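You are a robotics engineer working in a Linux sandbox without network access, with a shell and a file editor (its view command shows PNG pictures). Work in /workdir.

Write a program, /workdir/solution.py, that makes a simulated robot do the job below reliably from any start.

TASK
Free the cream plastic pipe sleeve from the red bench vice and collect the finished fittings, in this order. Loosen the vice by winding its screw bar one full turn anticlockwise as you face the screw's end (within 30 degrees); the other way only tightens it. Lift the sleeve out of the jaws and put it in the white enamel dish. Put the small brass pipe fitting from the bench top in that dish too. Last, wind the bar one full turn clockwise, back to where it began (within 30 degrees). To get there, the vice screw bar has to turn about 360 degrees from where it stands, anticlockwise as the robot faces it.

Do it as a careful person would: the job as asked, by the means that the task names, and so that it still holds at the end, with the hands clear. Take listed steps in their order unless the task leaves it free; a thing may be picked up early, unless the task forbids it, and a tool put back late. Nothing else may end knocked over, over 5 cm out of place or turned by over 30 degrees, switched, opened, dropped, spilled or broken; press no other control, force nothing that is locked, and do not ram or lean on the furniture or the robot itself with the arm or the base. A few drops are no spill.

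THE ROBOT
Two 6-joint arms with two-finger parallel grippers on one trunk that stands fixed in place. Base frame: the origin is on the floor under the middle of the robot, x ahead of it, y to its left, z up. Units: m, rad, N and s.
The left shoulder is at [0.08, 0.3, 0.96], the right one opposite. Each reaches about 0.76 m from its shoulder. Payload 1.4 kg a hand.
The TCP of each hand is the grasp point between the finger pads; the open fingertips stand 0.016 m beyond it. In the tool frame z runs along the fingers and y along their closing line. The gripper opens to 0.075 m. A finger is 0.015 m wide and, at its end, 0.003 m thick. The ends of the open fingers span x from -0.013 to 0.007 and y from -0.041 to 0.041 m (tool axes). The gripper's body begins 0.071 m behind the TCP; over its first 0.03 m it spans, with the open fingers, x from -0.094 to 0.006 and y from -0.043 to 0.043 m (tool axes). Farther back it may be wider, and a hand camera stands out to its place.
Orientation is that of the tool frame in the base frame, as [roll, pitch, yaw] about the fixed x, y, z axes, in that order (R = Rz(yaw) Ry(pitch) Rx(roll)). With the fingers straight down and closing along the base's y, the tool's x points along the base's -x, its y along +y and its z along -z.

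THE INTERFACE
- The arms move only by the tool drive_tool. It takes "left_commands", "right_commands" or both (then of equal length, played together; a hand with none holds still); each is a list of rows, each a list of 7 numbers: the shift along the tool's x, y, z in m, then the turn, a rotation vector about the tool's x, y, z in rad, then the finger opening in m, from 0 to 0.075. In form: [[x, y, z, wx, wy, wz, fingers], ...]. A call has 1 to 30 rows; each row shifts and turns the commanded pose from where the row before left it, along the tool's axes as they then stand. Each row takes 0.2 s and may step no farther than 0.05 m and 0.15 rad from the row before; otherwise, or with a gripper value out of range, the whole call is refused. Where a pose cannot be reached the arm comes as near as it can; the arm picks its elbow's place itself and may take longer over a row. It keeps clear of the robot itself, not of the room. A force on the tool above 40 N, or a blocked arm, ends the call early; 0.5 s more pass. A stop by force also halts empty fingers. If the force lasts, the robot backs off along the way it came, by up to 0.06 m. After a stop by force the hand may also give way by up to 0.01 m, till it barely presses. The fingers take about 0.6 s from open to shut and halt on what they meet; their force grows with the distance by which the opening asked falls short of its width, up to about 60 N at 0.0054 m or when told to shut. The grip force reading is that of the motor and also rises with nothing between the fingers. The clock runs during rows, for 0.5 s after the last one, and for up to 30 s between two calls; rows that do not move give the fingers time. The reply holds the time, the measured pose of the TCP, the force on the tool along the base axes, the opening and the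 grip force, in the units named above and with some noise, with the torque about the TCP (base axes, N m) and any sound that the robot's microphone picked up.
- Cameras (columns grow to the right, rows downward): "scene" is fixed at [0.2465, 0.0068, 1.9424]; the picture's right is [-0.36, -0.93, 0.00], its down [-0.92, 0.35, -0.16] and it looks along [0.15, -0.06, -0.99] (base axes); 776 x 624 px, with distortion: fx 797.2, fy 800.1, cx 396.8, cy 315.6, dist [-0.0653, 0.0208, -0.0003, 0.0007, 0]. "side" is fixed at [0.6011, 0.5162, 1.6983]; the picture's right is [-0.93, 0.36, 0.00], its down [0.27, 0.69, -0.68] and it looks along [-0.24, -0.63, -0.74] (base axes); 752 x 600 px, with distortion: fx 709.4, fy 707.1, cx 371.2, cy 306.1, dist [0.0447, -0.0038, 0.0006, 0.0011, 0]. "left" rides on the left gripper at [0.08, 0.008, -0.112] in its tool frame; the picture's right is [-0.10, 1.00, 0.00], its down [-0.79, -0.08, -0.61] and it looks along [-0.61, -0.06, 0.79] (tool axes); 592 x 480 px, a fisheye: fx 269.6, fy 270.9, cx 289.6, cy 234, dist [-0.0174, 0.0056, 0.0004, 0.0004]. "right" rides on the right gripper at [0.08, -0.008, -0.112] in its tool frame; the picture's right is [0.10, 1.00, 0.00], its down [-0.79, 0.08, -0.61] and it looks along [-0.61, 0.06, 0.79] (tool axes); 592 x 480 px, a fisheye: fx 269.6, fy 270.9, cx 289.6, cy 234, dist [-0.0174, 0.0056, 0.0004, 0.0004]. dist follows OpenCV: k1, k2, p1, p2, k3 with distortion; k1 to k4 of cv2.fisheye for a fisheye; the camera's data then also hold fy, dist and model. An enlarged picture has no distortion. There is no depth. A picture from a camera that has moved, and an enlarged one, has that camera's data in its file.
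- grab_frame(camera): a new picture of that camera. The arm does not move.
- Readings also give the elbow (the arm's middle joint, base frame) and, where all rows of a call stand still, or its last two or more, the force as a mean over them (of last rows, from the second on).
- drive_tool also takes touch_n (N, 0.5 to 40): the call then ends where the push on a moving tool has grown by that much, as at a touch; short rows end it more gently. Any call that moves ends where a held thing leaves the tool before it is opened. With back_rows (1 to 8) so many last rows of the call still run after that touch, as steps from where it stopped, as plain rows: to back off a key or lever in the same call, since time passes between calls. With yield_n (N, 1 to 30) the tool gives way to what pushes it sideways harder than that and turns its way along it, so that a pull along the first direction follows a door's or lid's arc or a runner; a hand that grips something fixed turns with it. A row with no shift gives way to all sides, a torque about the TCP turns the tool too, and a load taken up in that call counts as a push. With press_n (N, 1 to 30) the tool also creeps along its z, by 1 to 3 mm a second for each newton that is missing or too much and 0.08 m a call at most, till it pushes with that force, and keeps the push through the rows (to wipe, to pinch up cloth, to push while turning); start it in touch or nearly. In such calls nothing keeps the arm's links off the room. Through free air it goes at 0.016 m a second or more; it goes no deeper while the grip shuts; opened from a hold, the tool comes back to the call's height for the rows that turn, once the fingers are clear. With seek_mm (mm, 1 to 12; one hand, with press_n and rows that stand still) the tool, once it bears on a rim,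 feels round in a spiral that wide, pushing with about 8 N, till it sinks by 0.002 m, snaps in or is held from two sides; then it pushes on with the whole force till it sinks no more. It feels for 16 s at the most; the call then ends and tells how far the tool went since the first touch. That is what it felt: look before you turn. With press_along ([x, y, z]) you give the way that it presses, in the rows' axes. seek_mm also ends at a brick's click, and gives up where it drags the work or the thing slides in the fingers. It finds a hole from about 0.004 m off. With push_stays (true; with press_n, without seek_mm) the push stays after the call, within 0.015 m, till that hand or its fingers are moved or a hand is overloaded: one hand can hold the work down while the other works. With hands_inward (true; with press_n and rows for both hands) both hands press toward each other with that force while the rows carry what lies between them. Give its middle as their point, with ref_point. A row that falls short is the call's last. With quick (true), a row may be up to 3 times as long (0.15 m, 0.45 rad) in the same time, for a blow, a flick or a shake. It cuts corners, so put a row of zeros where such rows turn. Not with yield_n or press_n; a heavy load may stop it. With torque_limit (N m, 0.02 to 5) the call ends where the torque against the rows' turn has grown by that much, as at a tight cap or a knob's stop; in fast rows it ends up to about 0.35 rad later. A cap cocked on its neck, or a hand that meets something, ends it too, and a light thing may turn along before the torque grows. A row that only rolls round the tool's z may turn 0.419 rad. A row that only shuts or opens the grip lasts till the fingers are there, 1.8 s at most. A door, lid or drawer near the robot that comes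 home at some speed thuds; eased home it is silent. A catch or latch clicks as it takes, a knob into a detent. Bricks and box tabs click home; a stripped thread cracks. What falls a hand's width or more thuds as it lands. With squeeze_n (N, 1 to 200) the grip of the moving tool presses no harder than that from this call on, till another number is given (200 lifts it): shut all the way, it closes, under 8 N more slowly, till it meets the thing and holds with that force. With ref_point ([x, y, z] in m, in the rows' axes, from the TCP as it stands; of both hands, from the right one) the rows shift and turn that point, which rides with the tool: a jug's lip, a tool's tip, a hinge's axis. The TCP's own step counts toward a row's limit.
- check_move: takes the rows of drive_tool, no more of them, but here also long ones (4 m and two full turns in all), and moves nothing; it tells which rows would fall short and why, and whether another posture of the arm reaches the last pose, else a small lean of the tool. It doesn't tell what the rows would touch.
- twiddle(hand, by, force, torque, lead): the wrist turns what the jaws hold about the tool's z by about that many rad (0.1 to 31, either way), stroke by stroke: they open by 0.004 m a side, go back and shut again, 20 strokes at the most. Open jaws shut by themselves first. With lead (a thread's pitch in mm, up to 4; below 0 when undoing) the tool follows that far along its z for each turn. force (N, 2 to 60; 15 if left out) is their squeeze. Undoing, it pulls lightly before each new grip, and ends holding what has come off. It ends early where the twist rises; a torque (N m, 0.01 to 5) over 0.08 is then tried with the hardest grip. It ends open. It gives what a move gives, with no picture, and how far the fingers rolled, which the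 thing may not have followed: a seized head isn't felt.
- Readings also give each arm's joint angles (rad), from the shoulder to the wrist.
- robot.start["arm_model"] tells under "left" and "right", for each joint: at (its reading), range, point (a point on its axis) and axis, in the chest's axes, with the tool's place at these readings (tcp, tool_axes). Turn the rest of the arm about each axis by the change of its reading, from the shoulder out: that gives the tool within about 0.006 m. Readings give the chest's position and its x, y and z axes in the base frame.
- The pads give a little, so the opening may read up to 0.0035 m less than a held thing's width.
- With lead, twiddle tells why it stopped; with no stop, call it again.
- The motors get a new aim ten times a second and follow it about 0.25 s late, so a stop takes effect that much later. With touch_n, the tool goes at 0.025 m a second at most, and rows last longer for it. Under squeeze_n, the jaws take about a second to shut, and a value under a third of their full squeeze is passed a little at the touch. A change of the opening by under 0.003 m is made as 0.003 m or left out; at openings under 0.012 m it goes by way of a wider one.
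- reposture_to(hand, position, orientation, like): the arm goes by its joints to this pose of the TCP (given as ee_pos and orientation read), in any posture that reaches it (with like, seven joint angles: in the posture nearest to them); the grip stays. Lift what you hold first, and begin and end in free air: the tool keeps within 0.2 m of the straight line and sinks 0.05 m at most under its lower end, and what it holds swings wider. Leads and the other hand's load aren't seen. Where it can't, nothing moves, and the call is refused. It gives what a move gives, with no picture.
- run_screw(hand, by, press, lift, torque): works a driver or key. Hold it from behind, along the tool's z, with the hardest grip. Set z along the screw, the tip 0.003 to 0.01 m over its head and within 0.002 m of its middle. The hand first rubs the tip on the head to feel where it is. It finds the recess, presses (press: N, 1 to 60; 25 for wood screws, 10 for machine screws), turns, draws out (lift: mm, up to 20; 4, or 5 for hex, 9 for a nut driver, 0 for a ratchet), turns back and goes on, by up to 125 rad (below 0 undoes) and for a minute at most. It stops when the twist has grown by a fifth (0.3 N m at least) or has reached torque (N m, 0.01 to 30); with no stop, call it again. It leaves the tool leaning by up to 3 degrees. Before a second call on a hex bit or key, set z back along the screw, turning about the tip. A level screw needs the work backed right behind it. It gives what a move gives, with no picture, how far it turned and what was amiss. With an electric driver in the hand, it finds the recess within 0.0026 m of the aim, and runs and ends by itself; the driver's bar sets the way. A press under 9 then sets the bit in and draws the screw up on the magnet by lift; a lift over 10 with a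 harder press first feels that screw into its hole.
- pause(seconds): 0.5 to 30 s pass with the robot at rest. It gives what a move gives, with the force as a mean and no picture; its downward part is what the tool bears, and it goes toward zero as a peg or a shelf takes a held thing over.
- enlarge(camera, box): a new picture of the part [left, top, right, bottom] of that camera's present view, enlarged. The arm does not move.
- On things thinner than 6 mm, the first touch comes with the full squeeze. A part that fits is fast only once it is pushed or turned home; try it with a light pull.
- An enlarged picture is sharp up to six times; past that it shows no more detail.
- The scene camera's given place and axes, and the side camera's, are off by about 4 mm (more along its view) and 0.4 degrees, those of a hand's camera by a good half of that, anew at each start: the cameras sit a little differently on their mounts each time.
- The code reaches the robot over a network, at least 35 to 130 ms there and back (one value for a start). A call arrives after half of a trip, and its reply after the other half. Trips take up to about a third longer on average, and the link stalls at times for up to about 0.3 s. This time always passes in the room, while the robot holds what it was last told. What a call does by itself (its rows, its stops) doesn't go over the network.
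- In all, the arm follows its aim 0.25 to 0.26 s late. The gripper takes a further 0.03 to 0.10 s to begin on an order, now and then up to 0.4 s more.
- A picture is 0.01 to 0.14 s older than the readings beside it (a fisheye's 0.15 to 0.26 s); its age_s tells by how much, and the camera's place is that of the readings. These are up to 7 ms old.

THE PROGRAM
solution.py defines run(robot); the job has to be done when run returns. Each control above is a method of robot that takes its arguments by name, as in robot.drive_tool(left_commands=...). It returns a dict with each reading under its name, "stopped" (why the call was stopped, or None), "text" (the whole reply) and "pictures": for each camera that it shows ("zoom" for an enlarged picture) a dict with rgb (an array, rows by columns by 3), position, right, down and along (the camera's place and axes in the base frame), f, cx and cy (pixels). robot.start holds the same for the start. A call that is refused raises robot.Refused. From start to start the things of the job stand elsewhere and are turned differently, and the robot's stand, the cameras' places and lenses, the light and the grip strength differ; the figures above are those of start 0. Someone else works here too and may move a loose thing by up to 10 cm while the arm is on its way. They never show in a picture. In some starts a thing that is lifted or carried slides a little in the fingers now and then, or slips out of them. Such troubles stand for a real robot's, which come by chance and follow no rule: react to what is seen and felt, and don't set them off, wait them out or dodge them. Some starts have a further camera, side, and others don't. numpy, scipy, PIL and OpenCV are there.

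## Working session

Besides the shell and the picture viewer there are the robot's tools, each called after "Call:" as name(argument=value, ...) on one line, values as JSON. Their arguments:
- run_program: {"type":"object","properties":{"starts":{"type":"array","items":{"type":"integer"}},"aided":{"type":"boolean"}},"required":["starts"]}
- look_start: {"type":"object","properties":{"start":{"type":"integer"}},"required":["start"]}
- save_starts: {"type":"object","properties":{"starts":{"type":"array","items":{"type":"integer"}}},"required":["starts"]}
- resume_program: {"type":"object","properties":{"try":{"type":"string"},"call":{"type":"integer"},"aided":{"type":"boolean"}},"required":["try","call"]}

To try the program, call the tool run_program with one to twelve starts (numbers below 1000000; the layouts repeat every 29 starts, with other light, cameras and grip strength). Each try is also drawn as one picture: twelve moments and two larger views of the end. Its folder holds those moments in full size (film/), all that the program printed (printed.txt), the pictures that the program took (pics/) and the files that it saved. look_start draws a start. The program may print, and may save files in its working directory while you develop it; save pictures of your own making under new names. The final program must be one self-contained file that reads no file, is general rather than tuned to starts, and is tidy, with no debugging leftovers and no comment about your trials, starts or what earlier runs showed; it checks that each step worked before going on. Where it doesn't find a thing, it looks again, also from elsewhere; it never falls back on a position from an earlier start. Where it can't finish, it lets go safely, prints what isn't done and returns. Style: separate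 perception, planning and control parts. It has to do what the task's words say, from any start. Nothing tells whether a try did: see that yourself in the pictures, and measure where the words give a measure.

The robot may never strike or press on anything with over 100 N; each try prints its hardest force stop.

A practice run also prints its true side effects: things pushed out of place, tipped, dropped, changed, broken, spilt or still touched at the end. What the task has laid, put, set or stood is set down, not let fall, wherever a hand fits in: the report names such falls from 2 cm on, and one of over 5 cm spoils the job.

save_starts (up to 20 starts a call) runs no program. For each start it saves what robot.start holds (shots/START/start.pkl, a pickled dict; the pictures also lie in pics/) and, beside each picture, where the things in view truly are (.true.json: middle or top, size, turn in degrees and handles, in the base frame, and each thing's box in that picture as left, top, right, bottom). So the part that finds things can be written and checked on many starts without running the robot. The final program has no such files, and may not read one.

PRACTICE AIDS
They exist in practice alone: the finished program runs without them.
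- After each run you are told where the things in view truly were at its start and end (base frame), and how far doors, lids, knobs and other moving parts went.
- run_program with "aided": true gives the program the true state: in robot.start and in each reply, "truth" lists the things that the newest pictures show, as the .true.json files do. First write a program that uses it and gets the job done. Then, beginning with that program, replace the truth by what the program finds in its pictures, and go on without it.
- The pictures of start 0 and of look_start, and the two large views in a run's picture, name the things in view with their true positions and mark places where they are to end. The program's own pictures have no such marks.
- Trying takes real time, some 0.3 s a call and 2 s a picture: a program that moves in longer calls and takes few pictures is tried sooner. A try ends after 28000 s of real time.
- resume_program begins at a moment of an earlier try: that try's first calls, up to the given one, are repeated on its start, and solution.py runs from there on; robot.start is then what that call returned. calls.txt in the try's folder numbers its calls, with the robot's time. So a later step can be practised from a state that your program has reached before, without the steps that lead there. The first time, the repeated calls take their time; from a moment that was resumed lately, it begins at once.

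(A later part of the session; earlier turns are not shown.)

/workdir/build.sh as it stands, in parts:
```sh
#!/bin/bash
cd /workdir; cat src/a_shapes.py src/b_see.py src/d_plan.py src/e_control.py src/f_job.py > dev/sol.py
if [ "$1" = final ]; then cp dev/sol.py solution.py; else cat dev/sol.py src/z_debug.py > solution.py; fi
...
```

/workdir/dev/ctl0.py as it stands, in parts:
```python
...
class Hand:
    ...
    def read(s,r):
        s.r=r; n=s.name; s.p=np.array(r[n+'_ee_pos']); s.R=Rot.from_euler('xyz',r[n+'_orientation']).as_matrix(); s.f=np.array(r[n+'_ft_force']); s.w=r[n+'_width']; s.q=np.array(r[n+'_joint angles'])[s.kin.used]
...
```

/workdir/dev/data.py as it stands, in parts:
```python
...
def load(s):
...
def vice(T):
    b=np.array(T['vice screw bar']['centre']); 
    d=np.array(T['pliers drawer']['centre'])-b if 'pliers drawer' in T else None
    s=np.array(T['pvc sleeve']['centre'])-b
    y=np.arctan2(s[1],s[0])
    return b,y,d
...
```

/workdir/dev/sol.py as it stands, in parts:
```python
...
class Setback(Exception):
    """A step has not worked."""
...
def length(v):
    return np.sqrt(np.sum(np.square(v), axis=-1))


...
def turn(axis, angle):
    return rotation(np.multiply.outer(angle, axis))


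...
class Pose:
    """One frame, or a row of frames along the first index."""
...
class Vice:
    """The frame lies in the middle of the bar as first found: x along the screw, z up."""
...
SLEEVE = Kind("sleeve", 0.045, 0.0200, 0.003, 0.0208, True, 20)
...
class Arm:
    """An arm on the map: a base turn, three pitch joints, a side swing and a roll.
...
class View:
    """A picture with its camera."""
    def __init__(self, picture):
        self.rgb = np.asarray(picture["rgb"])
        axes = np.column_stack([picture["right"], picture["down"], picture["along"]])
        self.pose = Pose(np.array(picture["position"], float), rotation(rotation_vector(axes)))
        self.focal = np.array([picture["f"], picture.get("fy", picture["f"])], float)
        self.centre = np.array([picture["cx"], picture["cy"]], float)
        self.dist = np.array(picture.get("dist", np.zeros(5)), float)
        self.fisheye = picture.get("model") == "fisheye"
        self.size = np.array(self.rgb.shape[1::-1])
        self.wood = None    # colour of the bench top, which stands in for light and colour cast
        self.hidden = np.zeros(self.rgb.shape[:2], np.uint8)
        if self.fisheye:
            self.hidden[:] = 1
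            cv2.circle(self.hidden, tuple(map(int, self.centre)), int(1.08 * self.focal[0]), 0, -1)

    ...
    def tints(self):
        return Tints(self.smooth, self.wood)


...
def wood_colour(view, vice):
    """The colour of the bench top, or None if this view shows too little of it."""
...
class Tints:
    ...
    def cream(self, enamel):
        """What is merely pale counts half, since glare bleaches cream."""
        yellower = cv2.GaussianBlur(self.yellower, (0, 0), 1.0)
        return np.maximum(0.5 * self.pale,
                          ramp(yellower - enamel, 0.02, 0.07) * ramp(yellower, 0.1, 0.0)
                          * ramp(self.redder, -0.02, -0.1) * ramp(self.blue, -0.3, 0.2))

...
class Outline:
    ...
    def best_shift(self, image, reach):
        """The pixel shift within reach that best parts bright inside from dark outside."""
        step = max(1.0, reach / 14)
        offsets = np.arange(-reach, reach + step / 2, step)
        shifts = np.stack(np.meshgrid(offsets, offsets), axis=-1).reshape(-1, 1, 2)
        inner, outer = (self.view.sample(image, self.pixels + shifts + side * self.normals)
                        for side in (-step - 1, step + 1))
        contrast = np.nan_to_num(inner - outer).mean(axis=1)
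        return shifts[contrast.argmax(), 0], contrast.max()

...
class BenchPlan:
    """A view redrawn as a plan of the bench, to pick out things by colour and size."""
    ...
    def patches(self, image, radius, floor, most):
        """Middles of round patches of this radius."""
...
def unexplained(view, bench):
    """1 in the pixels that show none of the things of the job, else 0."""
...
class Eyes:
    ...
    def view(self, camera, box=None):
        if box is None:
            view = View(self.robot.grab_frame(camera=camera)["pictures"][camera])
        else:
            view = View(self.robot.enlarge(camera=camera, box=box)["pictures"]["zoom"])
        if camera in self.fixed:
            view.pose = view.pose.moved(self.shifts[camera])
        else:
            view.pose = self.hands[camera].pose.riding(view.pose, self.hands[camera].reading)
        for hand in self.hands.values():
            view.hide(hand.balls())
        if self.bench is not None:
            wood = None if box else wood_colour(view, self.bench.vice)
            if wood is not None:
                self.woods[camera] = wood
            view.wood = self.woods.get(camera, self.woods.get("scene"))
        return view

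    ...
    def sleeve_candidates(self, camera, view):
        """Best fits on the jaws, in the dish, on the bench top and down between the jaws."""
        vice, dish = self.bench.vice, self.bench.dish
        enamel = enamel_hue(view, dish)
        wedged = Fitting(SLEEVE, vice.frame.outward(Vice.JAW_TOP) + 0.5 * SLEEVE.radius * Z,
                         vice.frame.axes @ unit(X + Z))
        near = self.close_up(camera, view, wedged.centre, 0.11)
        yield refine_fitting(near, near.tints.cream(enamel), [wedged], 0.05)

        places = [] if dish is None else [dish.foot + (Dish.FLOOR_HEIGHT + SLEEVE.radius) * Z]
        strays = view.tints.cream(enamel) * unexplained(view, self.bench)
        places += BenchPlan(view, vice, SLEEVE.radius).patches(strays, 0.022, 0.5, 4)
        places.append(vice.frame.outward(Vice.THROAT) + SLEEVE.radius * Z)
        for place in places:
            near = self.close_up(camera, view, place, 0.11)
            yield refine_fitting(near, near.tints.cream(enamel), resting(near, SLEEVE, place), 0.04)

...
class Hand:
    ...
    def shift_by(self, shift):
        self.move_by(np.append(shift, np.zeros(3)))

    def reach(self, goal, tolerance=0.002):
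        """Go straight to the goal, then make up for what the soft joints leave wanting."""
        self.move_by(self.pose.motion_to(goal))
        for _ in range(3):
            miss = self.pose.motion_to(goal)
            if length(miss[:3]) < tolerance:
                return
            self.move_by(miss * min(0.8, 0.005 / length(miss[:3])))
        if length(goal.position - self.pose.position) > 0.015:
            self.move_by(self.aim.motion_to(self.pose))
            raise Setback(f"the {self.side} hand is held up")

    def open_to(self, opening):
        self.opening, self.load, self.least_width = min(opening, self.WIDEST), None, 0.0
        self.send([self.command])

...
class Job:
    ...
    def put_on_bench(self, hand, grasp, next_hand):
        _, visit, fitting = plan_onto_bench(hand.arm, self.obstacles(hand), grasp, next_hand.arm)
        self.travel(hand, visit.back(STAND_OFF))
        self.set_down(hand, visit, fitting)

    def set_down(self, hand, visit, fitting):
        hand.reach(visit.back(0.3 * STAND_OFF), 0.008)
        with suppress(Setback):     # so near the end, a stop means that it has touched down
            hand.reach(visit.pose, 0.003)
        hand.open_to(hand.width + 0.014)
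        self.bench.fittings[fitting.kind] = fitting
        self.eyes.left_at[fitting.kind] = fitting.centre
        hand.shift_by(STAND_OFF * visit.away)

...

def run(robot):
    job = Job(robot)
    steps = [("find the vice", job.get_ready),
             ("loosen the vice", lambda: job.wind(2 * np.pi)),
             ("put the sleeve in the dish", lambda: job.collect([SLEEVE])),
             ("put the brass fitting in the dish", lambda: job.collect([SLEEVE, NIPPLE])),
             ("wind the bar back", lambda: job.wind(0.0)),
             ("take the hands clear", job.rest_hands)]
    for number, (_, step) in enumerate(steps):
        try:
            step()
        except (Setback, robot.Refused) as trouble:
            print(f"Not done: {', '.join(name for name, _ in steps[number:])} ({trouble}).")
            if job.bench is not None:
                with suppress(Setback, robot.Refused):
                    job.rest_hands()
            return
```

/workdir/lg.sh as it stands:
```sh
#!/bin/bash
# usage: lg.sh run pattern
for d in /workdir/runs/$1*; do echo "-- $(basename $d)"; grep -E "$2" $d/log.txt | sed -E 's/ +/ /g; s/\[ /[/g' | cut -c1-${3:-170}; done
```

```bash
cd /workdir && ./lg.sh 012_start93 'grasp|SURVEY|SETBACK|==' 260; cat dev/t2.py; ls runs | tail -12; ls runs/012_start93*
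```

```text
-- 012_start93
 0.0 #5 SURVEY scene dish [171.8 149.6 -28. ] [172.8 149.3 -28. ] | sleeve [90. -0.3 87.9] [0.7 -0. 0.7] [92.3 -0. 90. ] 53 | brass fitting [193. 409.9 -32.9] [-0.2 1. -0. ] [192.7 410.6 -33. ] 0 bulbs 3 clutter 2161
 11.5 #12 SURVEY scene dish [171.7 149.7 -28. ] [172.8 149.3 -28. ] | sleeve [90. -0.3 87.9] [0.7 -0. 0.7] [92.3 -0. 90. ] 53 | brass fitting [192.9 410. -32.9] [-0.2 1. -0. ] [192.7 410.6 -33. ] 0 bulbs 3 clutter 2169
 31.9 #18 == wind 
 33.1 #19 == make_stroke right
 59.3 #31 == make_stroke right
 87.7 #43 == collect 
 87.7 #43 == search_for 
 93.1 #47 SURVEY scene dish [171.7 149.7 -28. ] [172.8 149.3 -28. ] | sleeve [86.9 -0.6 87.9] [0.7 -0. 0.7] [89.3 0.2 87. ] 47 | brass fitting [192.9 410. -32.9] [-0.2 1. -0. ] [192.7 410.6 -33. ] 0 bulbs 3 clutter 2169
 93.1 #47 grasp R False 1.3 tilt 57 incl 0 [-0.9 0. -0.9]
 93.1 #47 grasp L False 255.2 tilt 85 incl 67 [9.7 5.1 11. ]
 93.1 #47 == pick right
114.7 #55 == put_in_dish right
122.2 #58 SURVEY scene dish [172.4 149.7 -28. ] [172.8 149.3 -28. ] | sleeve NONE [140.5 145.8 34. ] 28 | brass fitting [192.9 410. -32.9] [-0.2 1. -0. ] [192.7 410.6 -33. ] 0 bulbs 3 clutter 2160
137.4 #66 == search_for 
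143.2 #71 SURVEY scene dish [171.6 149.7 -28. ] [172.8 149.3 -28. ] | sleeve [150.3 142.8 -18.5] [-0. 0. 1.] [151.4 143.9 -20. ] 0 | brass fitting [192.9 410. -32.9] [-0.2 1. -0. ] [192.7 410.6 -33. ] 0 bulbs 3 clutter 2175
143.2 #71 == collect 
143.2 #71 == search_for 
143.2 #75 SURVEY scene dish [171.6 149.7 -28. ] [172.8 149.3 -28. ] | sleeve [150.4 142.8 -18.5] [-0. 0. 1.] [151.4 143.9 -20. ] 0 | brass fitting [192.9 410. -32.9] [-0.2 1. -0. ] [192.7 410.6 -33. ] 0 bulbs 3 clutter 2168
143.2 #75 grasp R False 2841.9 tilt 85 incl 0 [-1.3 13. 14.2]
143.2 #75 grasp R True 3145.4 tilt 74 incl 41 [-1. 0. 9.]
143.2 #75 grasp L False 40.5 tilt 59 incl 0 [-2.5 -2.9 11.4]
143.2 #75 grasp L True 8.2 tilt 58 incl 0 [-1. 0. 9.]
143.2 #75 == pick left
157.7 #78 SETBACK it is not seen where it was
157.7 #78 == let_go left
160.9 #80 == search_for 
165.6 #85 SURVEY scene dish [171.6 149.7 -28. ] [172.8 149.3 -28. ] | sleeve [150.3 142.8 -18.5] [-0. 0. 1.] [151.4 143.9 -20. ] 0 | brass fitting [270.5 484.2 -32.9] [0.7 0.7 -0. ] [269.6 484.9 -33. ] 153 bulbs 3 clutter 2170
165.6 #85 grasp R False 11909.6 tilt 85 incl -85 [0. -1. 22.9]
165.6 #85 grasp R True 13766.4 tilt 79 incl 44 [-1. 0. 9.]
165.6 #85 grasp L False 495.1 tilt 67 incl 47 [7. 9.4 15.6]
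165.6 #85 grasp L True 837.5 tilt 69 incl 48 [-1. 0. 9.]
165.6 #85 SETBACK neither hand can take the brass fitting
from sol import *; from data import *
import time,sys
np.set_printoptions(precision=3,suppress=True,linewidth=170)
def bench_of(T):
    b,y,_=vice(T); V=Vice(Pose(b,turn(Z,y)),0,2*np.pi); B=Bench(V,Dish(np.array([*T['enamel dish']['centre'][:2],V.bench_level])))
    B.fittings={SLEEVE:Fitting(SLEEVE,V.frame.outward([.089,0,.087]),V.frame.axes@turn(Y,47*DEG)@Z),NIPPLE:Fitting(NIPPLE,np.array([*T['brass nipple']['centre'][:2],V.bench_level+.013]),turn(Z,T['brass nipple']['yaw']*DEG)@X)}
    B.bulbs=[np.array([*t['centre'][:2],V.bench_level+.077]) for t in T['all'] if 'light bulb' in t['name']]
    B.clutter=[t['centre'] for t in T['all'] if 'coupling' in t['name']]
    return B
def tl(p): return '%2d/%2d'%(np.degrees(np.arccos(np.clip(-p.axes[2,2],-1,1))),abs(np.degrees(np.arcsin(p.axes[2,1]))))
def one(s):
    st,T=load(s); B=bench_of(T); A={h:Arm(st,h) for h in ('left','right')}; eye=np.array(st['pictures']['scene']['position']); t0=time.time()
    rest={h:A[h].balls(A[h].solve(plan_rest(A[h],B.vice,eye))[0][None],gripper_balls(.05))[0] for h in A}; oth={'left':'right','right':'left'}
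    o='%2d '%s
    for h in A:
        c,k=plan_crank(A[h],Obstacles(B,rest[oth[h]]),B.vice); o+='%s %4.1f(%2d) '%(h[0],min(c,99),np.degrees(np.arccos(min(1,k.pointing@B.vice.frame.axes[:,0]))))
    for kind in (SLEEVE,NIPPLE):
        P=[]
        for h in A:
            O=Obstacles(B,rest[oth[h]],kind)
            for e in ([False] if kind.hollow else [False,True]):
                c,g=plan_grasp(A[h],O,B.fittings[kind],e)
                if c<200:
                    c2,v,f=plan_into_dish(A[h],O,g,A['left'] if kind.hollow else None); P.append((c+c2,h,e,c,g,c2,v,f))
        if not P: o+='| none'; continue
        _,h,e,c,g,c2,v,f=min(P,key=lambda x:x[0]); B.fittings[kind]=f
        o+='| %s%s %5.1f %s d%2d  %5.1f %s off %2d fall %2d '%(h[0],'E' if e else ' ',c,tl(g.visit.pose),g.load.centre[2]*1000,min(c2,999),tl(v.pose),B.dish.off_centre(f.centre)*1000,1000*(f.centre[2]-B.dish.foot[2]-.005-kind.radius))
    return o+' %.0fs'%(time.time()-t0)
if __name__=='__main__':
    from multiprocessing import Pool
    for o in Pool(2).imap(one,[int(x) for x in sys.argv[1:]]): print(o)
010_start8
011_start1
011_start20
011_start3
011_start48
011_start65
011_start93
012_start1
012_start20
012_start3
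012_start48
012_start93
calls.txt
film
film.png
fit002.jpg
fit004.jpg
fit005.jpg
fit009.jpg
fit011.jpg
fit012.jpg
fit014.jpg
fit017.jpg
fit021.jpg
fit030.jpg
fit034.jpg
fit043.jpg
fit046.jpg
fit047.jpg
fit050.jpg
fit052.jpg
fit057.jpg
fit059.jpg
fit069.jpg
fit070.jpg
fit071.jpg
fit073.jpg
fit074.jpg
fit075.jpg
fit078.jpg
fit083.jpg
fit084.jpg
fit085.jpg
log.txt
pics
printed.txt
solution.py
view003.pkl
view004.pkl
view005.pkl
view008.pkl
view009.pkl
view010.pkl
view011.pkl
view012.pkl
view014.pkl
view017.pkl
view021.pkl
view030.pkl
view034.pkl
view043.pkl
view045.pkl
view046.pkl
view047.pkl
view050.pkl
view052.pkl
view057.pkl
view058.pkl
view059.pkl
view068.pkl
view069.pkl
view070.pkl
view071.pkl
view072.pkl
view073.pkl
view074.pkl
view075.pkl
view078.pkl
view082.pkl
view083.pkl
view084.pkl
view085.pkl
```

View /workdir/runs/012_start93/film.png

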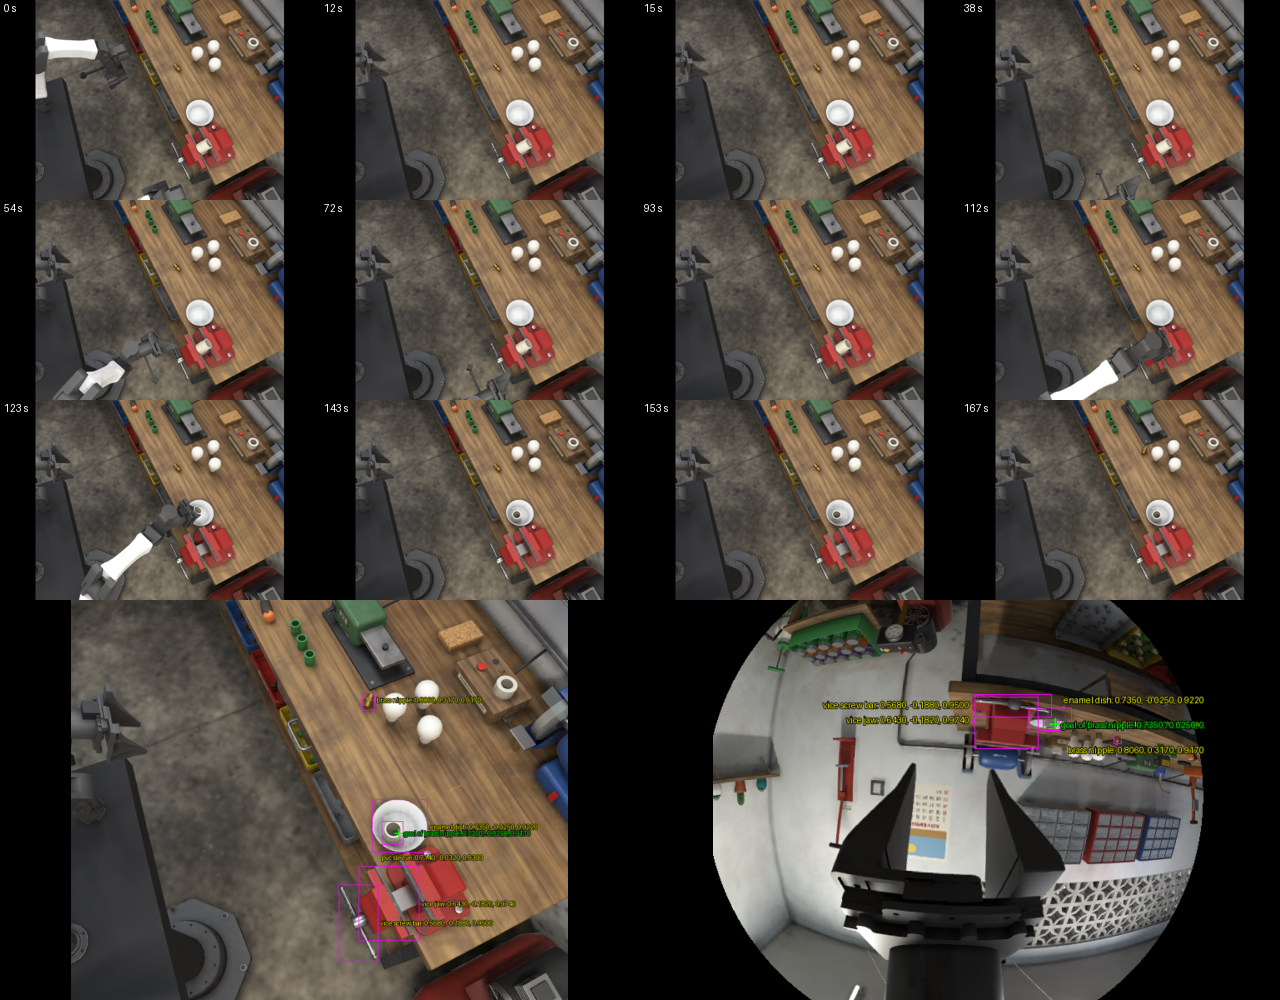

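```bash
cd /workdir/dev && cat > t5.py <<'E'
from sol import *; from data import *
np.set_printoptions(precision=3,suppress=True,linewidth=170)
st,T=load(93); a=Arm(st,'left'); print(a.base,a.shoulder,a.upper_arm,a.forearm,a.wrist_link,a.tool_offset,a.low,a.high)
print(T['brass nipple']['centre'], vice(T))
rs=[]
for s in range(100):
    st,T=load(s); a=Arm(st,'left'); c=np.array(T['brass nipple']['centre']); rs.append((round(float(length((c-a.base)[:2])),3),s,round(c[2]-a.shoulder[2],3)))
print(sorted(rs)[::-1][:30]); print(np.percentile([r[0] for r in rs],[0,25,50,75,90]))
E
python3 t5.py
```

```text
[0.06  0.3   0.919] [0.08 0.3  0.96] 0.26399049225303545 0.2521865579288476 0.07408063649339103 [0.044 0.    0.166] [-2.583 -1.536  0.035 -1.536  0.035 -2.059] [3.019 2.059 3.054 1.536 3.107 2.059]
[0.735, 0.237, 0.917] (array([ 0.574, -0.187,  0.95 ]), np.float64(0.07594063626589467), None)
[(0.699, 48, np.float64(-0.056)), (0.689, 36, np.float64(-0.049)), (0.678, 93, np.float64(-0.043)), (0.659, 7, np.float64(-0.054)), (0.642, 78, np.float64(-0.042)), (0.642, 77, np.float64(-0.044)), (0.642, 49, np.float64(-0.038)), (0.642, 28, np.float64(-0.044)), (0.642, 20, np.float64(-0.04)), (0.642, 19, np.float64(-0.039)), (0.64, 64, np.float64(-0.053)), (0.64, 35, np.float64(-0.041)), (0.635, 24, np.float64(-0.044)), (0.624, 2, np.float64(-0.037)), (0.615, 94, np.float64(-0.04)), (0.615, 65, np.float64(-0.039)), (0.587, 86, np.float64(-0.044)), (0.584, 97, np.float64(-0.046)), (0.584, 68, np.float64(-0.04)), (0.584, 39, np.float64(-0.04)), (0.584, 10, np.float64(-0.042)), (0.582, 91, np.float64(-0.05)), (0.582, 62, np.float64(-0.042)), (0.582, 33, np.float64(-0.04)), (0.582, 4, np.float64(-0.049)), (0.58, 56, np.float64(-0.046)), (0.56, 46, np.float64(-0.039)), (0.555, 99, np.float64(-0.055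)), (0.555, 70, np.float64(-0.046)), (0.555, 41, np.float64(-0.042))]
[0.316 0.469 0.497 0.581 0.64 ]
```

```bash
cd /workdir && python3 - <<'E'
import re
p='src/b_see.py'; s=open(p).read()
s=s.replace("contrast = np.nan_to_num(inner - outer).mean(axis=1)","contrast = np.nansum(inner - outer, axis=1) / max(len(self.pixels), 1)")
s=s.replace("""        strays = view.tints.cream(enamel) * unexplained(view, self.bench)
        places += BenchPlan(view, vice, SLEEVE.radius).patches(strays, 0.022, 0.5, 4)
""","""        if camera in self.fixed:    # from low down, a bulb would pass for a sleeve farther off
            strays = view.tints.cream(enamel) * unexplained(view, self.bench)
            places += BenchPlan(view, vice, SLEEVE.radius).patches(strays, 0.022, 0.5, 4)
""")
s=s.replace("""view.wood = self.woods.get(camera, self.woods.get("scene"))""","""view.wood = self.woods.get(camera, view.wood)""")
s=s.replace("""        self.wood = None    # colour of the bench top, which stands in for light and colour cast
""","""        self.wood = np.float32([140, 110, 75])  # the bench's colour tells light and colour cast
""")
open(p,'w').write(s)
p='src/f_job.py'; s=open(p).read()
old=s[s.index("        with suppress(Setback):\n            if hand.load is None:"):s.index("\n\ndef run(robot)")]
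new='''        for _ in range(3):
            with suppress(Setback):
                if hand.load is None:
                    hand.open_to(grasp.opening)
                hand.shift_by(0.03 * Z)
                if hand.load is not None:
                    self.put_on_bench(hand, grasp, hand)
                return
        raise Setback(f"the {hand.side} hand does not get free")
'''
s=s.replace(old,new)
open(p,'w').write(s)
E
./build.sh; cd dev; python3 - <<'E'
from sol import *; from data import *
W=[]
for s in range(0,30):
    st,T=load(s); b,y,_=vice(T); V=Vice(Pose(b,turn(Z,y)))
    w=wood_colour(View(st['pictures']['scene']),V); W.append(w)
print(np.median(W,axis=0),np.min(W,axis=0),np.max(W,axis=0))
E
cd ..; ./lg.sh 012 'PLACE' 150 | awk 'NR<=200' | grep -E '^--|#1[0-9] |NOPLACE'
```

```text
1699 dev/sol.py
[149.98149  118.49105   83.374054] [118.11079   89.53193   60.693466] [194.83699 145.33191 105.75653]
-- 012_start1
-- 012_start20
 18.5 #14 PLACE right Dish 0.97/0.76 [8.3 -4. -9.8 -1.6 2.6 1.5] err [-8.5 3.9 10. 1.7 -2.6 -1.5]
 25.6 #17 PLACE left Dish 0.93/0.96 [1. -8.5 5.8 0.1 -4.7 -0.8] err [-1.1 8.7 -5.3 -0.1 4.7 0.9]
173.8 #89 NOPLACE left Dish 0.45/0.27 [-4.5 -6.3 -2.5 -0.5 0. -0.7] err [-17.3 -5. -11.4 -0.9 3.8 1.3]
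-- 012_start3
 17.5 #14 NOPLACE right Dish 0.99/0.38 [6.5 -1.8 8.2 -0.9 -2.8 -0.7] err [-6.8 1.7 -7.8 0.9 2.7 0.7]
 24.7 #17 PLACE left Dish 0.91/0.86 [-1.2 -10.2 -1.2 -1.3 -0.2 -1.3] err [1.1 10.2 1.3 1.3 0.2 1.3]
-- 012_start48
 17.9 #14 PLACE right Dish 0.97/0.71 [-3. 8.6 25.4 2.7 -6.3 -1.6] err [2.3 -8.8 -23.8 -2.6 6.3 1.6]
 26.0 #17 PLACE left Dish 0.97/0.84 [1.5 1. 2.3 -0.6 -0.4 1.2] err [-1.5 -1. -2.2 0.6 0.4 -1.2]
-- 012_start93
 19.4 #14 PLACE right Dish 0.97/0.94 [-1.3 -7.8 -4. -0.8 0.5 -1.1] err [1.3 7.8 4. 0.8 -0.5 1.1]
 27.5 #17 PLACE left Dish 0.95/0.87 [9.5 1.7 -25.3 5.8 1.2 -2.5] err [-9.9 -1.3 25.9 -5.8 -1.1 2.3]
122.2 #57 NOPLACE right Dish 0.68/0.37 [-0.3 -2.5 1.4 -0.1 -0.3 -1. ] err [-0.9 10.4 1. -0.2 0.1 2.6]
122.2 #59 NOPLACE right Dish 0.67/0.35 [0.6 0.2 -0.6 0.2 -0.1 0. ] err [-1.8 10.4 0.8 -0.4 0.3 2.6]
157.7 #78 NOPLACE left brass fitting 0.00/0.50/0.00 [0. 0. 0. 0. 0. 0.] err [-5.1 2.4 24.4 -4.9 -4.8 2.5]
```

Call:
run_program(starts=[22,24,35,46,51,53,56,67], aided=true)

```text
start 22: the program ran to its end; ended at 259 s after 126 calls; force stops 0; side effects: none; picture: runs/013_start22/film.png
truly, at the start (base frame, m): vice screw bar middle [0.401, -0.32, 0.947], turned to 2160.0 degrees (shut 0.0, open 200.0); pvc sleeve middle [0.492, -0.312, 1.037], turned 5.0 degrees; enamel dish middle [0.682, -0.128, 0.919], turned 87.0 degrees; brass nipple middle [0.539, 0.161, 0.915], turned 165.0 degrees; pipe coupling middle [0.531, 0.367, 0.919], turned 5.0 degrees; pipe coupling middle [0.53, 0.426, 0.919], turned 5.0 degrees; vice jaw middle [0.475, -0.314, 0.971], slid to 0.036 (shut 0.0, open 0.08); pipe coupling middle [0.53, 0.481, 0.919], turned 5.0 degrees; pipe welder switch middle [0.634, 0.482, 0.952],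 turned to -0.0 degrees (shut 0.0, open 44.0); cross screwdriver middle [0.481, 0.64, 0.917], turned 85.0 degrees; light bulb middle [0.636, 0.071, 0.954], turned 5.0 degrees; water pump pliers middle [0.655, 0.253, 0.747], turned 5.0 degrees
truly, at the end (base frame, m): vice screw bar middle [0.401, -0.32, 0.947], turned to 2168.0 degrees (shut 0.0, open 200.0); pvc sleeve middle [0.673, -0.127, 0.928], turned -21.0 degrees; enamel dish middle [0.682, -0.128, 0.919], turned 87.0 degrees; brass nipple middle [0.703, -0.121, 0.919], turned 84.0 degrees; vice jaw middle [0.475, -0.314, 0.971], slid to 0.0361 (shut 0.0, open 0.08); pipe coupling middle [0.531, 0.367, 0.919], turned 5.0 degrees; pipe coupling middle [0.53, 0.426, 0.919], turned 5.0 degrees; pipe coupling middle [0.53, 0.481, 0.919], turned 5.0 degrees; cross screwdriver middle [0.481, 0.64, 0.917], turned 85.0 degrees; pipe welder switch middle [0.634, 0.482, 0.952], turned to -0.0 degrees (shut 0.0, open 44.0)
truly, parts that move: vice screw bar turns from 0 (shut) to 200 (open) degrees: 2160 at the start, 2160 to 2523.1 on the way, 2168 at the end; vice jaw slides from 0 (shut) to 80 (open) mm: 36 at the start, 36 to 42.1 on the way, 36.1 at the end; pipe welder switch turns from 0 (shut) to 44 (open) degrees: -0 at the start, -0 to -0 on the way, -0 at the end; compressor switch turns from 0 (shut) to 44 (open) degrees: -0 at the start, -0 to -0 on the way, -0 at the end; bench grinder switch turns from -7 (shut) to 7 (open) degrees: -7 at the start, -7 to -7 on the way, -7 at the end; bench grinder wheels turns from 0 (shut) to 180 (open) degrees: 0 at the start, 0 to 0 on the way, 0 at the end; lamp tester button slides from 0 (shut) to 3 (open) mm: -0 at the start, -0 to -0 on the way, -0 at the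 end; pliers drawer slides from 0 (shut) to 300 (open) mm: 0 at the start, 0 to 0 on the way, 0 at the end

start 24: the program ran to its end; ended at 234 s after 121 calls; force stops 0; side effects: none; picture: runs/013_start24/film.png
truly, at the start (base frame, m): vice screw bar middle [0.452, -0.196, 0.948], turned to 2160.0 degrees (shut 0.0, open 200.0); pvc sleeve middle [0.543, -0.205, 1.039], turned -5.0 degrees; enamel dish middle [0.677, -0.064, 0.921], turned 143.0 degrees; brass nipple middle [0.686, 0.194, 0.916], turned -79.0 degrees; vice jaw middle [0.526, -0.203, 0.972], slid to 0.036 (shut 0.0, open 0.08); pipe coupling middle [0.7, 0.458, 0.92], turned -5.0 degrees; pipe coupling middle [0.708, 0.516, 0.92], turned -5.0 degrees; pipe coupling middle [0.718, 0.571, 0.92], turned -5.0 degrees; tape measure middle [0.79, 0.205, 0.774], turned -5.0 degrees; compressor switch middle [0.623, -0.538, 0.714], turned to -0.0 degrees (shut 0.0, open 44.0); pliers drawer middle [0.81, 0.324, 0.755], slid to 0.0 (shut 0.0, open 0.3); pliers middle [0.81, 0.416, 0.748], turned -5.0 degrees
truly, at the end (base frame, m): vice screw bar middle [0.452, -0.196, 0.948], turned to 2160.1 degrees (shut 0.0, open 200.0); pvc sleeve middle [0.675, -0.06, 0.929], turned -16.0 degrees; enamel dish middle [0.675, -0.061, 0.921], turned 142.0 degrees; brass nipple middle [0.653, -0.038, 0.919], turned -123.0 degrees; vice jaw middle [0.526, -0.203, 0.972], slid to 0.036 (shut 0.0, open 0.08)
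truly, parts that move: vice screw bar turns from 0 (shut) to 200 (open) degrees: 2160 at the start, 2160 to 2520.8 on the way, 2160.1 at the end; vice jaw slides from 0 (shut) to 80 (open) mm: 36 at the start, 36 to 42 on the way, 36 at the end; compressor switch turns from 0 (shut) to 44 (open) degrees: -0 at the start, -0 to -0 on the way, -0 at the end; pliers drawer slides from 0 (shut) to 300 (open) mm: 0 at the start, 0 to 0 on the way, 0 at the end; bench grinder switch turns from -7 (shut) to 7 (open) degrees: -7 at the start, -7 to -7 on the way, -7 at the end; bench grinder wheels turns from 0 (shut) to 180 (open) degrees: 0 at the start, 0 to 0 on the way, 0 at the end; pipe welder switch turns from 0 (shut) to 44 (open) degrees: -0 at the start, -0 to -0 on the way, -0 at the end

start 35: the program ran to its end; ended at 237 s after 117 calls; force stops 0; side effects: none; picture: runs/013_start35/film.png
truly, at the start (base frame, m): vice screw bar middle [0.528, -0.241, 0.951], turned to 2160.0 degrees (shut 0.0, open 200.0); pvc sleeve middle [0.62, -0.234, 1.042], turned 4.0 degrees; enamel dish middle [0.689, -0.078, 0.924], turned -18.0 degrees; brass nipple middle [0.689, 0.183, 0.919], turned 106.0 degrees; vice jaw middle [0.603, -0.235, 0.975], slid to 0.036 (shut 0.0, open 0.08); pipe coupling middle [0.665, 0.445, 0.923], turned 4.0 degrees; pipe coupling middle [0.664, 0.504, 0.923], turned 4.0 degrees; pipe coupling middle [0.664, 0.559, 0.923], turned 4.0 degrees; water pump pliers middle [0.788, 0.33, 0.751], turned 4.0 degrees; pliers middle [0.781, 0.422, 0.751], turned 4.0 degrees; light bulb middle [0.792, 0.192, 0.958], turned 4.0 degrees; pliers drawer middle [0.795, 0.331, 0.758], slid to 0.0 (shut 0.0, open 0.3); tape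 measure middle [0.796, 0.21, 0.777], turned 4.0 degrees
truly, at the end (base frame, m): vice screw bar middle [0.528, -0.241, 0.951], turned to 2160.2 degrees (shut 0.0, open 200.0); pvc sleeve middle [0.692, -0.098, 0.932], turned -15.0 degrees; enamel dish middle [0.687, -0.076, 0.924], turned -21.0 degrees; brass nipple middle [0.672, -0.075, 0.922], turned 45.0 degrees; vice jaw middle [0.603, -0.235, 0.975], slid to 0.036 (shut 0.0, open 0.08)
truly, parts that move: vice screw bar turns from 0 (shut) to 200 (open) degrees: 2160 at the start, 2159.8 to 2519.2 on the way, 2160.2 at the end; vice jaw slides from 0 (shut) to 80 (open) mm: 36 at the start, 36 to 42 on the way, 36 at the end; pliers drawer slides from 0 (shut) to 300 (open) mm: 0 at the start, 0 to 0 on the way, 0 at the end; compressor switch turns from 0 (shut) to 44 (open) degrees: -0 at the start, -0 to -0 on the way, -0 at the end; bench grinder switch turns from -7 (shut) to 7 (open) degrees: -7 at the start, -7 to -7 on the way, -7 at the end; bench grinder wheels turns from 0 (shut) to 180 (open) degrees: 0 at the start, 0 to 0 on the way, 0 at the end; pipe welder switch turns from 0 (shut) to 44 (open) degrees: -0 at the start, -0 to -0 on the way, -0 at the end; lamp tester button slides from 0 (shut) to 3 (open) mm: -0 at the start, -0 to -0 on the way, -0 at the end

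start 46: the program ran to its end; ended at 229 s after 119 calls; force stops 0; side effects: none; picture: runs/013_start46/film.png
truly, at the start (base frame, m): vice screw bar middle [0.431, -0.269, 0.954], turned to 2160.0 degrees (shut 0.0, open 200.0); pvc sleeve middle [0.523, -0.264, 1.044], turned 3.0 degrees; enamel dish middle [0.646, -0.106, 0.926], turned -128.0 degrees; brass nipple middle [0.618, 0.259, 0.921], turned -137.0 degrees; pipe coupling middle [0.578, 0.415, 0.926], turned 3.0 degrees; vice jaw middle [0.506, -0.265, 0.978], slid to 0.036 (shut 0.0, open 0.08); pipe coupling middle [0.578, 0.473, 0.926], turned 3.0 degrees; pipe coupling middle [0.58, 0.529, 0.926], turned 3.0 degrees; water pump pliers middle [0.7, 0.298, 0.754], turned 3.0 degrees; pliers middle [0.694, 0.39, 0.754], turned 3.0 degrees; pliers drawer middle [0.707, 0.298, 0.76], slid to 0.0 (shut 0.0, open 0.3); pipe welder switch middle [0.683, 0.527, 0.959], turned to -0.0 degrees (shut 0.0, open 44.0); cross screwdriver middle [0.535, 0.689, 0.923], turned 83.0 degrees; light bulb middle [0.8, 0.124, 0.961], turned 3.0 degrees
truly, at the end (base frame, m): vice screw bar middle [0.431, -0.269, 0.954], turned to 2155.0 degrees (shut 0.0, open 200.0); pvc sleeve middle [0.655, -0.127, 0.934], turned -21.0 degrees; enamel dish middle [0.645, -0.106, 0.926], turned -128.0 degrees; brass nipple middle [0.628, -0.083, 0.926], turned -131.0 degrees; vice jaw middle [0.506, -0.265, 0.978], slid to 0.0359 (shut 0.0, open 0.08); pipe coupling middle [0.578, 0.415, 0.926], turned 3.0 degrees; pipe coupling middle [0.578, 0.473, 0.926], turned 3.0 degrees; pipe coupling middle [0.58, 0.529, 0.926], turned 3.0 degrees
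truly, parts that move: vice screw bar turns from 0 (shut) to 200 (open) degrees: 2160 at the start, 2155 to 2523.6 on the way, 2155 at the end; vice jaw slides from 0 (shut) to 80 (open) mm: 36 at the start, 35.9 to 42.1 on the way, 35.9 at the end; pliers drawer slides from 0 (shut) to 300 (open) mm: 0 at the start, 0 to 0 on the way, 0 at the end; pipe welder switch turns from 0 (shut) to 44 (open) degrees: -0 at the start, -0 to -0 on the way, -0 at the end; compressor switch turns from 0 (shut) to 44 (open) degrees: -0 at the start, -0 to -0 on the way, -0 at the end; bench grinder switch turns from -7 (shut) to 7 (open) degrees: -7 at the start, -7 to -7 on the way, -7 at the end; bench grinder wheels turns from 0 (shut) to 180 (open) degrees: 0 at the start, 0 to 0 on the way, 0 at the end; lamp tester button slides from 0 (shut) to 3 (open) mm: -0 at the start, -0 to -0 on the way, -0 at the end

start 51: the program ran to its end; ended at 250 s after 123 calls; force stops 0; side effects: none; picture: runs/013_start51/film.png
truly, at the start (base frame, m): vice screw bar middle [0.504, 0.127, 0.949], turned to 2160.0 degrees (shut 0.0, open 200.0); pvc sleeve middle [0.563, 0.198, 1.039], turned 50.0 degrees; enamel dish middle [0.566, 0.462, 0.921], turned 132.0 degrees; brass nipple middle [0.261, 0.565, 0.917], turned -150.0 degrees; vice jaw middle [0.552, 0.185, 0.973], slid to 0.036 (shut 0.0, open 0.08); light bulb middle [0.393, 0.57, 0.956], turned 50.0 degrees; blown light bulb middle [0.491, 0.547, 0.956], turned 50.0 degrees; light bulb middle [0.451, 0.639, 0.956], turned 50.0 degrees; water pump pliers middle [0.278, 0.713, 0.749], turned 50.0 degrees; pliers drawer middle [0.283, 0.719, 0.755], slid to 0.0 (shut 0.0, open 0.3)
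truly, at the end (base frame, m): vice screw bar middle [0.504, 0.127, 0.949], turned to 2159.7 degrees (shut 0.0, open 200.0); pvc sleeve middle [0.582, 0.469, 0.925], turned 77.0 degrees; enamel dish middle [0.566, 0.462, 0.921], turned 133.0 degrees; brass nipple middle [0.539, 0.459, 0.92], turned 111.0 degrees; vice jaw middle [0.552, 0.185, 0.973], slid to 0.036 (shut 0.0, open 0.08); light bulb middle [0.393, 0.57, 0.956], turned 50.0 degrees; blown light bulb middle [0.491, 0.547, 0.956], turned 50.0 degrees
truly, parts that move: vice screw bar turns from 0 (shut) to 200 (open) degrees: 2160 at the start, 2159.7 to 2522 on the way, 2159.7 at the end; vice jaw slides from 0 (shut) to 80 (open) mm: 36 at the start, 36 to 42 on the way, 36 at the end; pliers drawer slides from 0 (shut) to 300 (open) mm: 0 at the start, 0 to 0 on the way, 0 at the end; compressor switch turns from 0 (shut) to 44 (open) degrees: -0 at the start, -0 to -0 on the way, -0 at the end; bench grinder switch turns from -7 (shut) to 7 (open) degrees: -7 at the start, -7 to -7 on the way, -7 at the end; bench grinder wheels turns from 0 (shut) to 180 (open) degrees: 0 at the start, 0 to 0 on the way, 0 at the end; lamp tester button slides from 0 (shut) to 3 (open) mm: -0 at the start, -0 to -0 on the way, -0 at the end; pipe welder switch turns from 0 (shut) to 44 (open) degrees: -0 at the start, -0 to -0 on the way, -0 at the end

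start 53: the program ran to its end; ended at 280 s after 145 calls; force stops 0; side effects: none; picture: runs/013_start53/film.png
truly, at the start (base frame, m): vice screw bar middle [0.357, -0.138, 0.938], turned to 2160.0 degrees (shut 0.0, open 200.0); pvc sleeve middle [0.448, -0.146, 1.029], turned -5.0 degrees; enamel dish middle [0.582, -0.005, 0.911], turned 143.0 degrees; brass nipple middle [0.591, 0.253, 0.906], turned -79.0 degrees; vice jaw middle [0.431, -0.144, 0.962], slid to 0.036 (shut 0.0, open 0.08); compressor switch middle [0.528, -0.479, 0.704], turned to -0.0 degrees (shut 0.0, open 44.0); pipe coupling middle [0.605, 0.517, 0.91], turned -5.0 degrees; compressor relief valve middle [0.523, -0.539, 0.695], slid to -0.0 (shut 0.0, open 0.003); water pump pliers middle [0.707, 0.383, 0.738], turned -5.0 degrees; pipe coupling middle [0.613, 0.575, 0.91], turned -5.0 degrees; pliers drawer middle [0.715, 0.382, 0.745], slid to 0.0 (shut 0.0, open 0.3); light bulb middle [0.735, 0.2, 0.945], turned -5.0 degrees; pipe coupling middle [0.623, 0.629, 0.91], turned -5.0 degrees; blown light bulb middle [0.771, 0.106, 0.945], turned -5.0 degrees; light bulb middle [0.824, 0.192, 0.945], turned -5.0 degrees
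truly, at the end (base frame, m): vice screw bar middle [0.357, -0.138, 0.938], turned to 2156.8 degrees (shut 0.0, open 200.0); pvc sleeve middle [0.573, -0.011, 0.919], turned -21.0 degrees; enamel dish middle [0.582, -0.005, 0.911], turned 143.0 degrees; brass nipple middle [0.607, -0.012, 0.91], turned -76.0 degrees; vice jaw middle [0.431, -0.144, 0.962], slid to 0.0359 (shut 0.0, open 0.08)
truly, parts that move: vice screw bar turns from 0 (shut) to 200 (open) degrees: 2160 at the start, 2156.8 to 2508.2 on the way, 2156.8 at the end; vice jaw slides from 0 (shut) to 80 (open) mm: 36 at the start, 35.9 to 41.8 on the way, 35.9 at the end; compressor switch turns from 0 (shut) to 44 (open) degrees: -0 at the start, -0 to -0 on the way, -0 at the end; compressor relief valve slides from 0 (shut) to 3 (open) mm: -0 at the start, -0 to -0 on the way, -0 at the end; pliers drawer slides from 0 (shut) to 300 (open) mm: 0 at the start, 0 to 0 on the way, 0 at the end; bench grinder switch turns from -7 (shut) to 7 (open) degrees: -7 at the start, -7 to -7 on the way, -7 at the end; bench grinder wheels turns from 0 (shut) to 180 (open) degrees: 0 at the start, 0 to 0 on the way, 0 at the end; lamp tester button slides from 0 (shut) to 3 (open) mm: -0 at the start, -0 to -0 on the way, -0 at the end
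Collecting the brass fitting: it is not in the fingers.

start 56: the program ran to its end; ended at 245 s after 125 calls; force stops 0; side effects: none; picture: runs/013_start56/film.png
truly, at the start (base frame, m): vice screw bar middle [0.506, -0.194, 0.947], turned to 2160.0 degrees (shut 0.0, open 200.0); pvc sleeve middle [0.598, -0.191, 1.037], turned 2.0 degrees; enamel dish middle [0.679, -0.023, 0.919], turned -19.0 degrees; brass nipple middle [0.637, 0.238, 0.914], turned -79.0 degrees; vice jaw middle [0.581, -0.192, 0.971], slid to 0.036 (shut 0.0, open 0.08); pipe coupling middle [0.675, 0.485, 0.919], turned 2.0 degrees; pipe coupling middle [0.677, 0.543, 0.919], turned 2.0 degrees; pipe coupling middle [0.68, 0.599, 0.919], turned 2.0 degrees; water pump pliers middle [0.793, 0.364, 0.747], turned 2.0 degrees; compressor switch middle [0.716, -0.513, 0.712], turned to -0.0 degrees (shut 0.0, open 44.0); pliers drawer middle [0.8, 0.365, 0.753], slid to 0.0 (shut 0.0, open 0.3); pliers middle [0.79, 0.457, 0.747], turned 2.0 degrees
truly, at the end (base frame, m): vice screw bar middle [0.506, -0.194, 0.947], turned to 2159.4 degrees (shut 0.0, open 200.0); pvc sleeve middle [0.671, -0.045, 0.927], turned 20.0 degrees; enamel dish middle [0.679, -0.023, 0.919], turned -19.0 degrees; brass nipple middle [0.657, -0.015, 0.918], turned -143.0 degrees; vice jaw middle [0.581, -0.192, 0.971], slid to 0.036 (shut 0.0, open 0.08)
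truly, parts that move: vice screw bar turns from 0 (shut) to 200 (open) degrees: 2160 at the start, 2159.4 to 2521.8 on the way, 2159.4 at the end; vice jaw slides from 0 (shut) to 80 (open) mm: 36 at the start, 36 to 42 on the way, 36 at the end; compressor switch turns from 0 (shut) to 44 (open) degrees: -0 at the start, -0 to -0 on the way, -0 at the end; pliers drawer slides from 0 (shut) to 300 (open) mm: 0 at the start, 0 to 0 on the way, 0 at the end; bench grinder switch turns from -7 (shut) to 7 (open) degrees: -7 at the start, -7 to -7 on the way, -7 at the end; bench grinder wheels turns from 0 (shut) to 180 (open) degrees: 0 at the start, 0 to 0 on the way, 0 at the end; pipe welder switch turns from 0 (shut) to 44 (open) degrees: -0 at the start, -0 to -0 on the way, -0 at the end; lamp tester button slides from 0 (shut) to 3 (open) mm: -0 at the start, -0 to -0 on the way, -0 at the end

start 67: the program ran to its end; ended at 256 s after 132 calls; force stops 0; side effects: none; picture: runs/013_start67/film.png
truly, at the start (base frame, m): vice screw bar middle [0.392, -0.154, 0.943], turned to 2160.0 degrees (shut 0.0, open 200.0); pvc sleeve middle [0.484, -0.149, 1.033], turned 3.0 degrees; enamel dish middle [0.618, 0.098, 0.915], turned -24.0 degrees; brass nipple middle [0.513, 0.423, 0.911], turned -91.0 degrees; vice jaw middle [0.467, -0.15, 0.967], slid to 0.036 (shut 0.0, open 0.08); pipe coupling middle [0.541, 0.529, 0.915], turned 3.0 degrees; light bulb middle [0.66, 0.34, 0.95], turned 3.0 degrees; water pump pliers middle [0.662, 0.412, 0.743], turned 3.0 degrees; pipe coupling middle [0.541, 0.588, 0.915], turned 3.0 degrees; pliers drawer middle [0.669, 0.413, 0.749], slid to 0.0 (shut 0.0, open 0.3); blown light bulb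 middle [0.71, 0.253, 0.95], turned 3.0 degrees; pliers middle [0.656, 0.504, 0.743], turned 3.0 degrees; compressor relief valve middle [0.615, -0.527, 0.7], slid to -0.0 (shut 0.0, open 0.003); light bulb middle [0.75, 0.345, 0.95], turned 3.0 degrees; pipe coupling middle [0.542, 0.643, 0.915], turned 3.0 degrees; pipe welder switch middle [0.646, 0.642, 0.948], turned to -0.0 degrees (shut 0.0, open 44.0)
truly, at the end (base frame, m): vice screw bar middle [0.392, -0.154, 0.943], turned to 2162.6 degrees (shut 0.0, open 200.0); pvc sleeve middle [0.637, 0.097, 0.918], turned 9.0 degrees; enamel dish middle [0.618, 0.098, 0.915], turned -24.0 degrees; brass nipple middle [0.588, 0.088, 0.915], turned -61.0 degrees; vice jaw middle [0.467, -0.15, 0.967], slid to 0.036 (shut 0.0, open 0.08); pipe coupling middle [0.541, 0.529, 0.915], turned 3.0 degrees; light bulb middle [0.66, 0.34, 0.95], turned 3.0 degrees; pipe coupling middle [0.541, 0.588, 0.915], turned 3.0 degrees
truly, parts that move: vice screw bar turns from 0 (shut) to 200 (open) degrees: 2160 at the start, 2159.6 to 2516.4 on the way, 2162.6 at the end; vice jaw slides from 0 (shut) to 80 (open) mm: 36 at the start, 36 to 41.9 on the way, 36 at the end; pliers drawer slides from 0 (shut) to 300 (open) mm: 0 at the start, 0 to 0 on the way, 0 at the end; compressor relief valve slides from 0 (shut) to 3 (open) mm: -0 at the start, -0 to -0 on the way, -0 at the end; pipe welder switch turns from 0 (shut) to 44 (open) degrees: -0 at the start, -0 to -0 on the way, -0 at the end; compressor switch turns from 0 (shut) to 44 (open) degrees: -0 at the start, -0 to -0 on the way, -0 at the end; bench grinder switch turns from -7 (shut) to 7 (open) degrees: -7 at the start, -7 to -7 on the way, -7 at the end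; lamp tester button slides from 0 (shut) to 3 (open) mm: -0 at the start, -0 to -0 on the way, -0 at the end
Collecting the brass fitting: it is not seen where it was.
```

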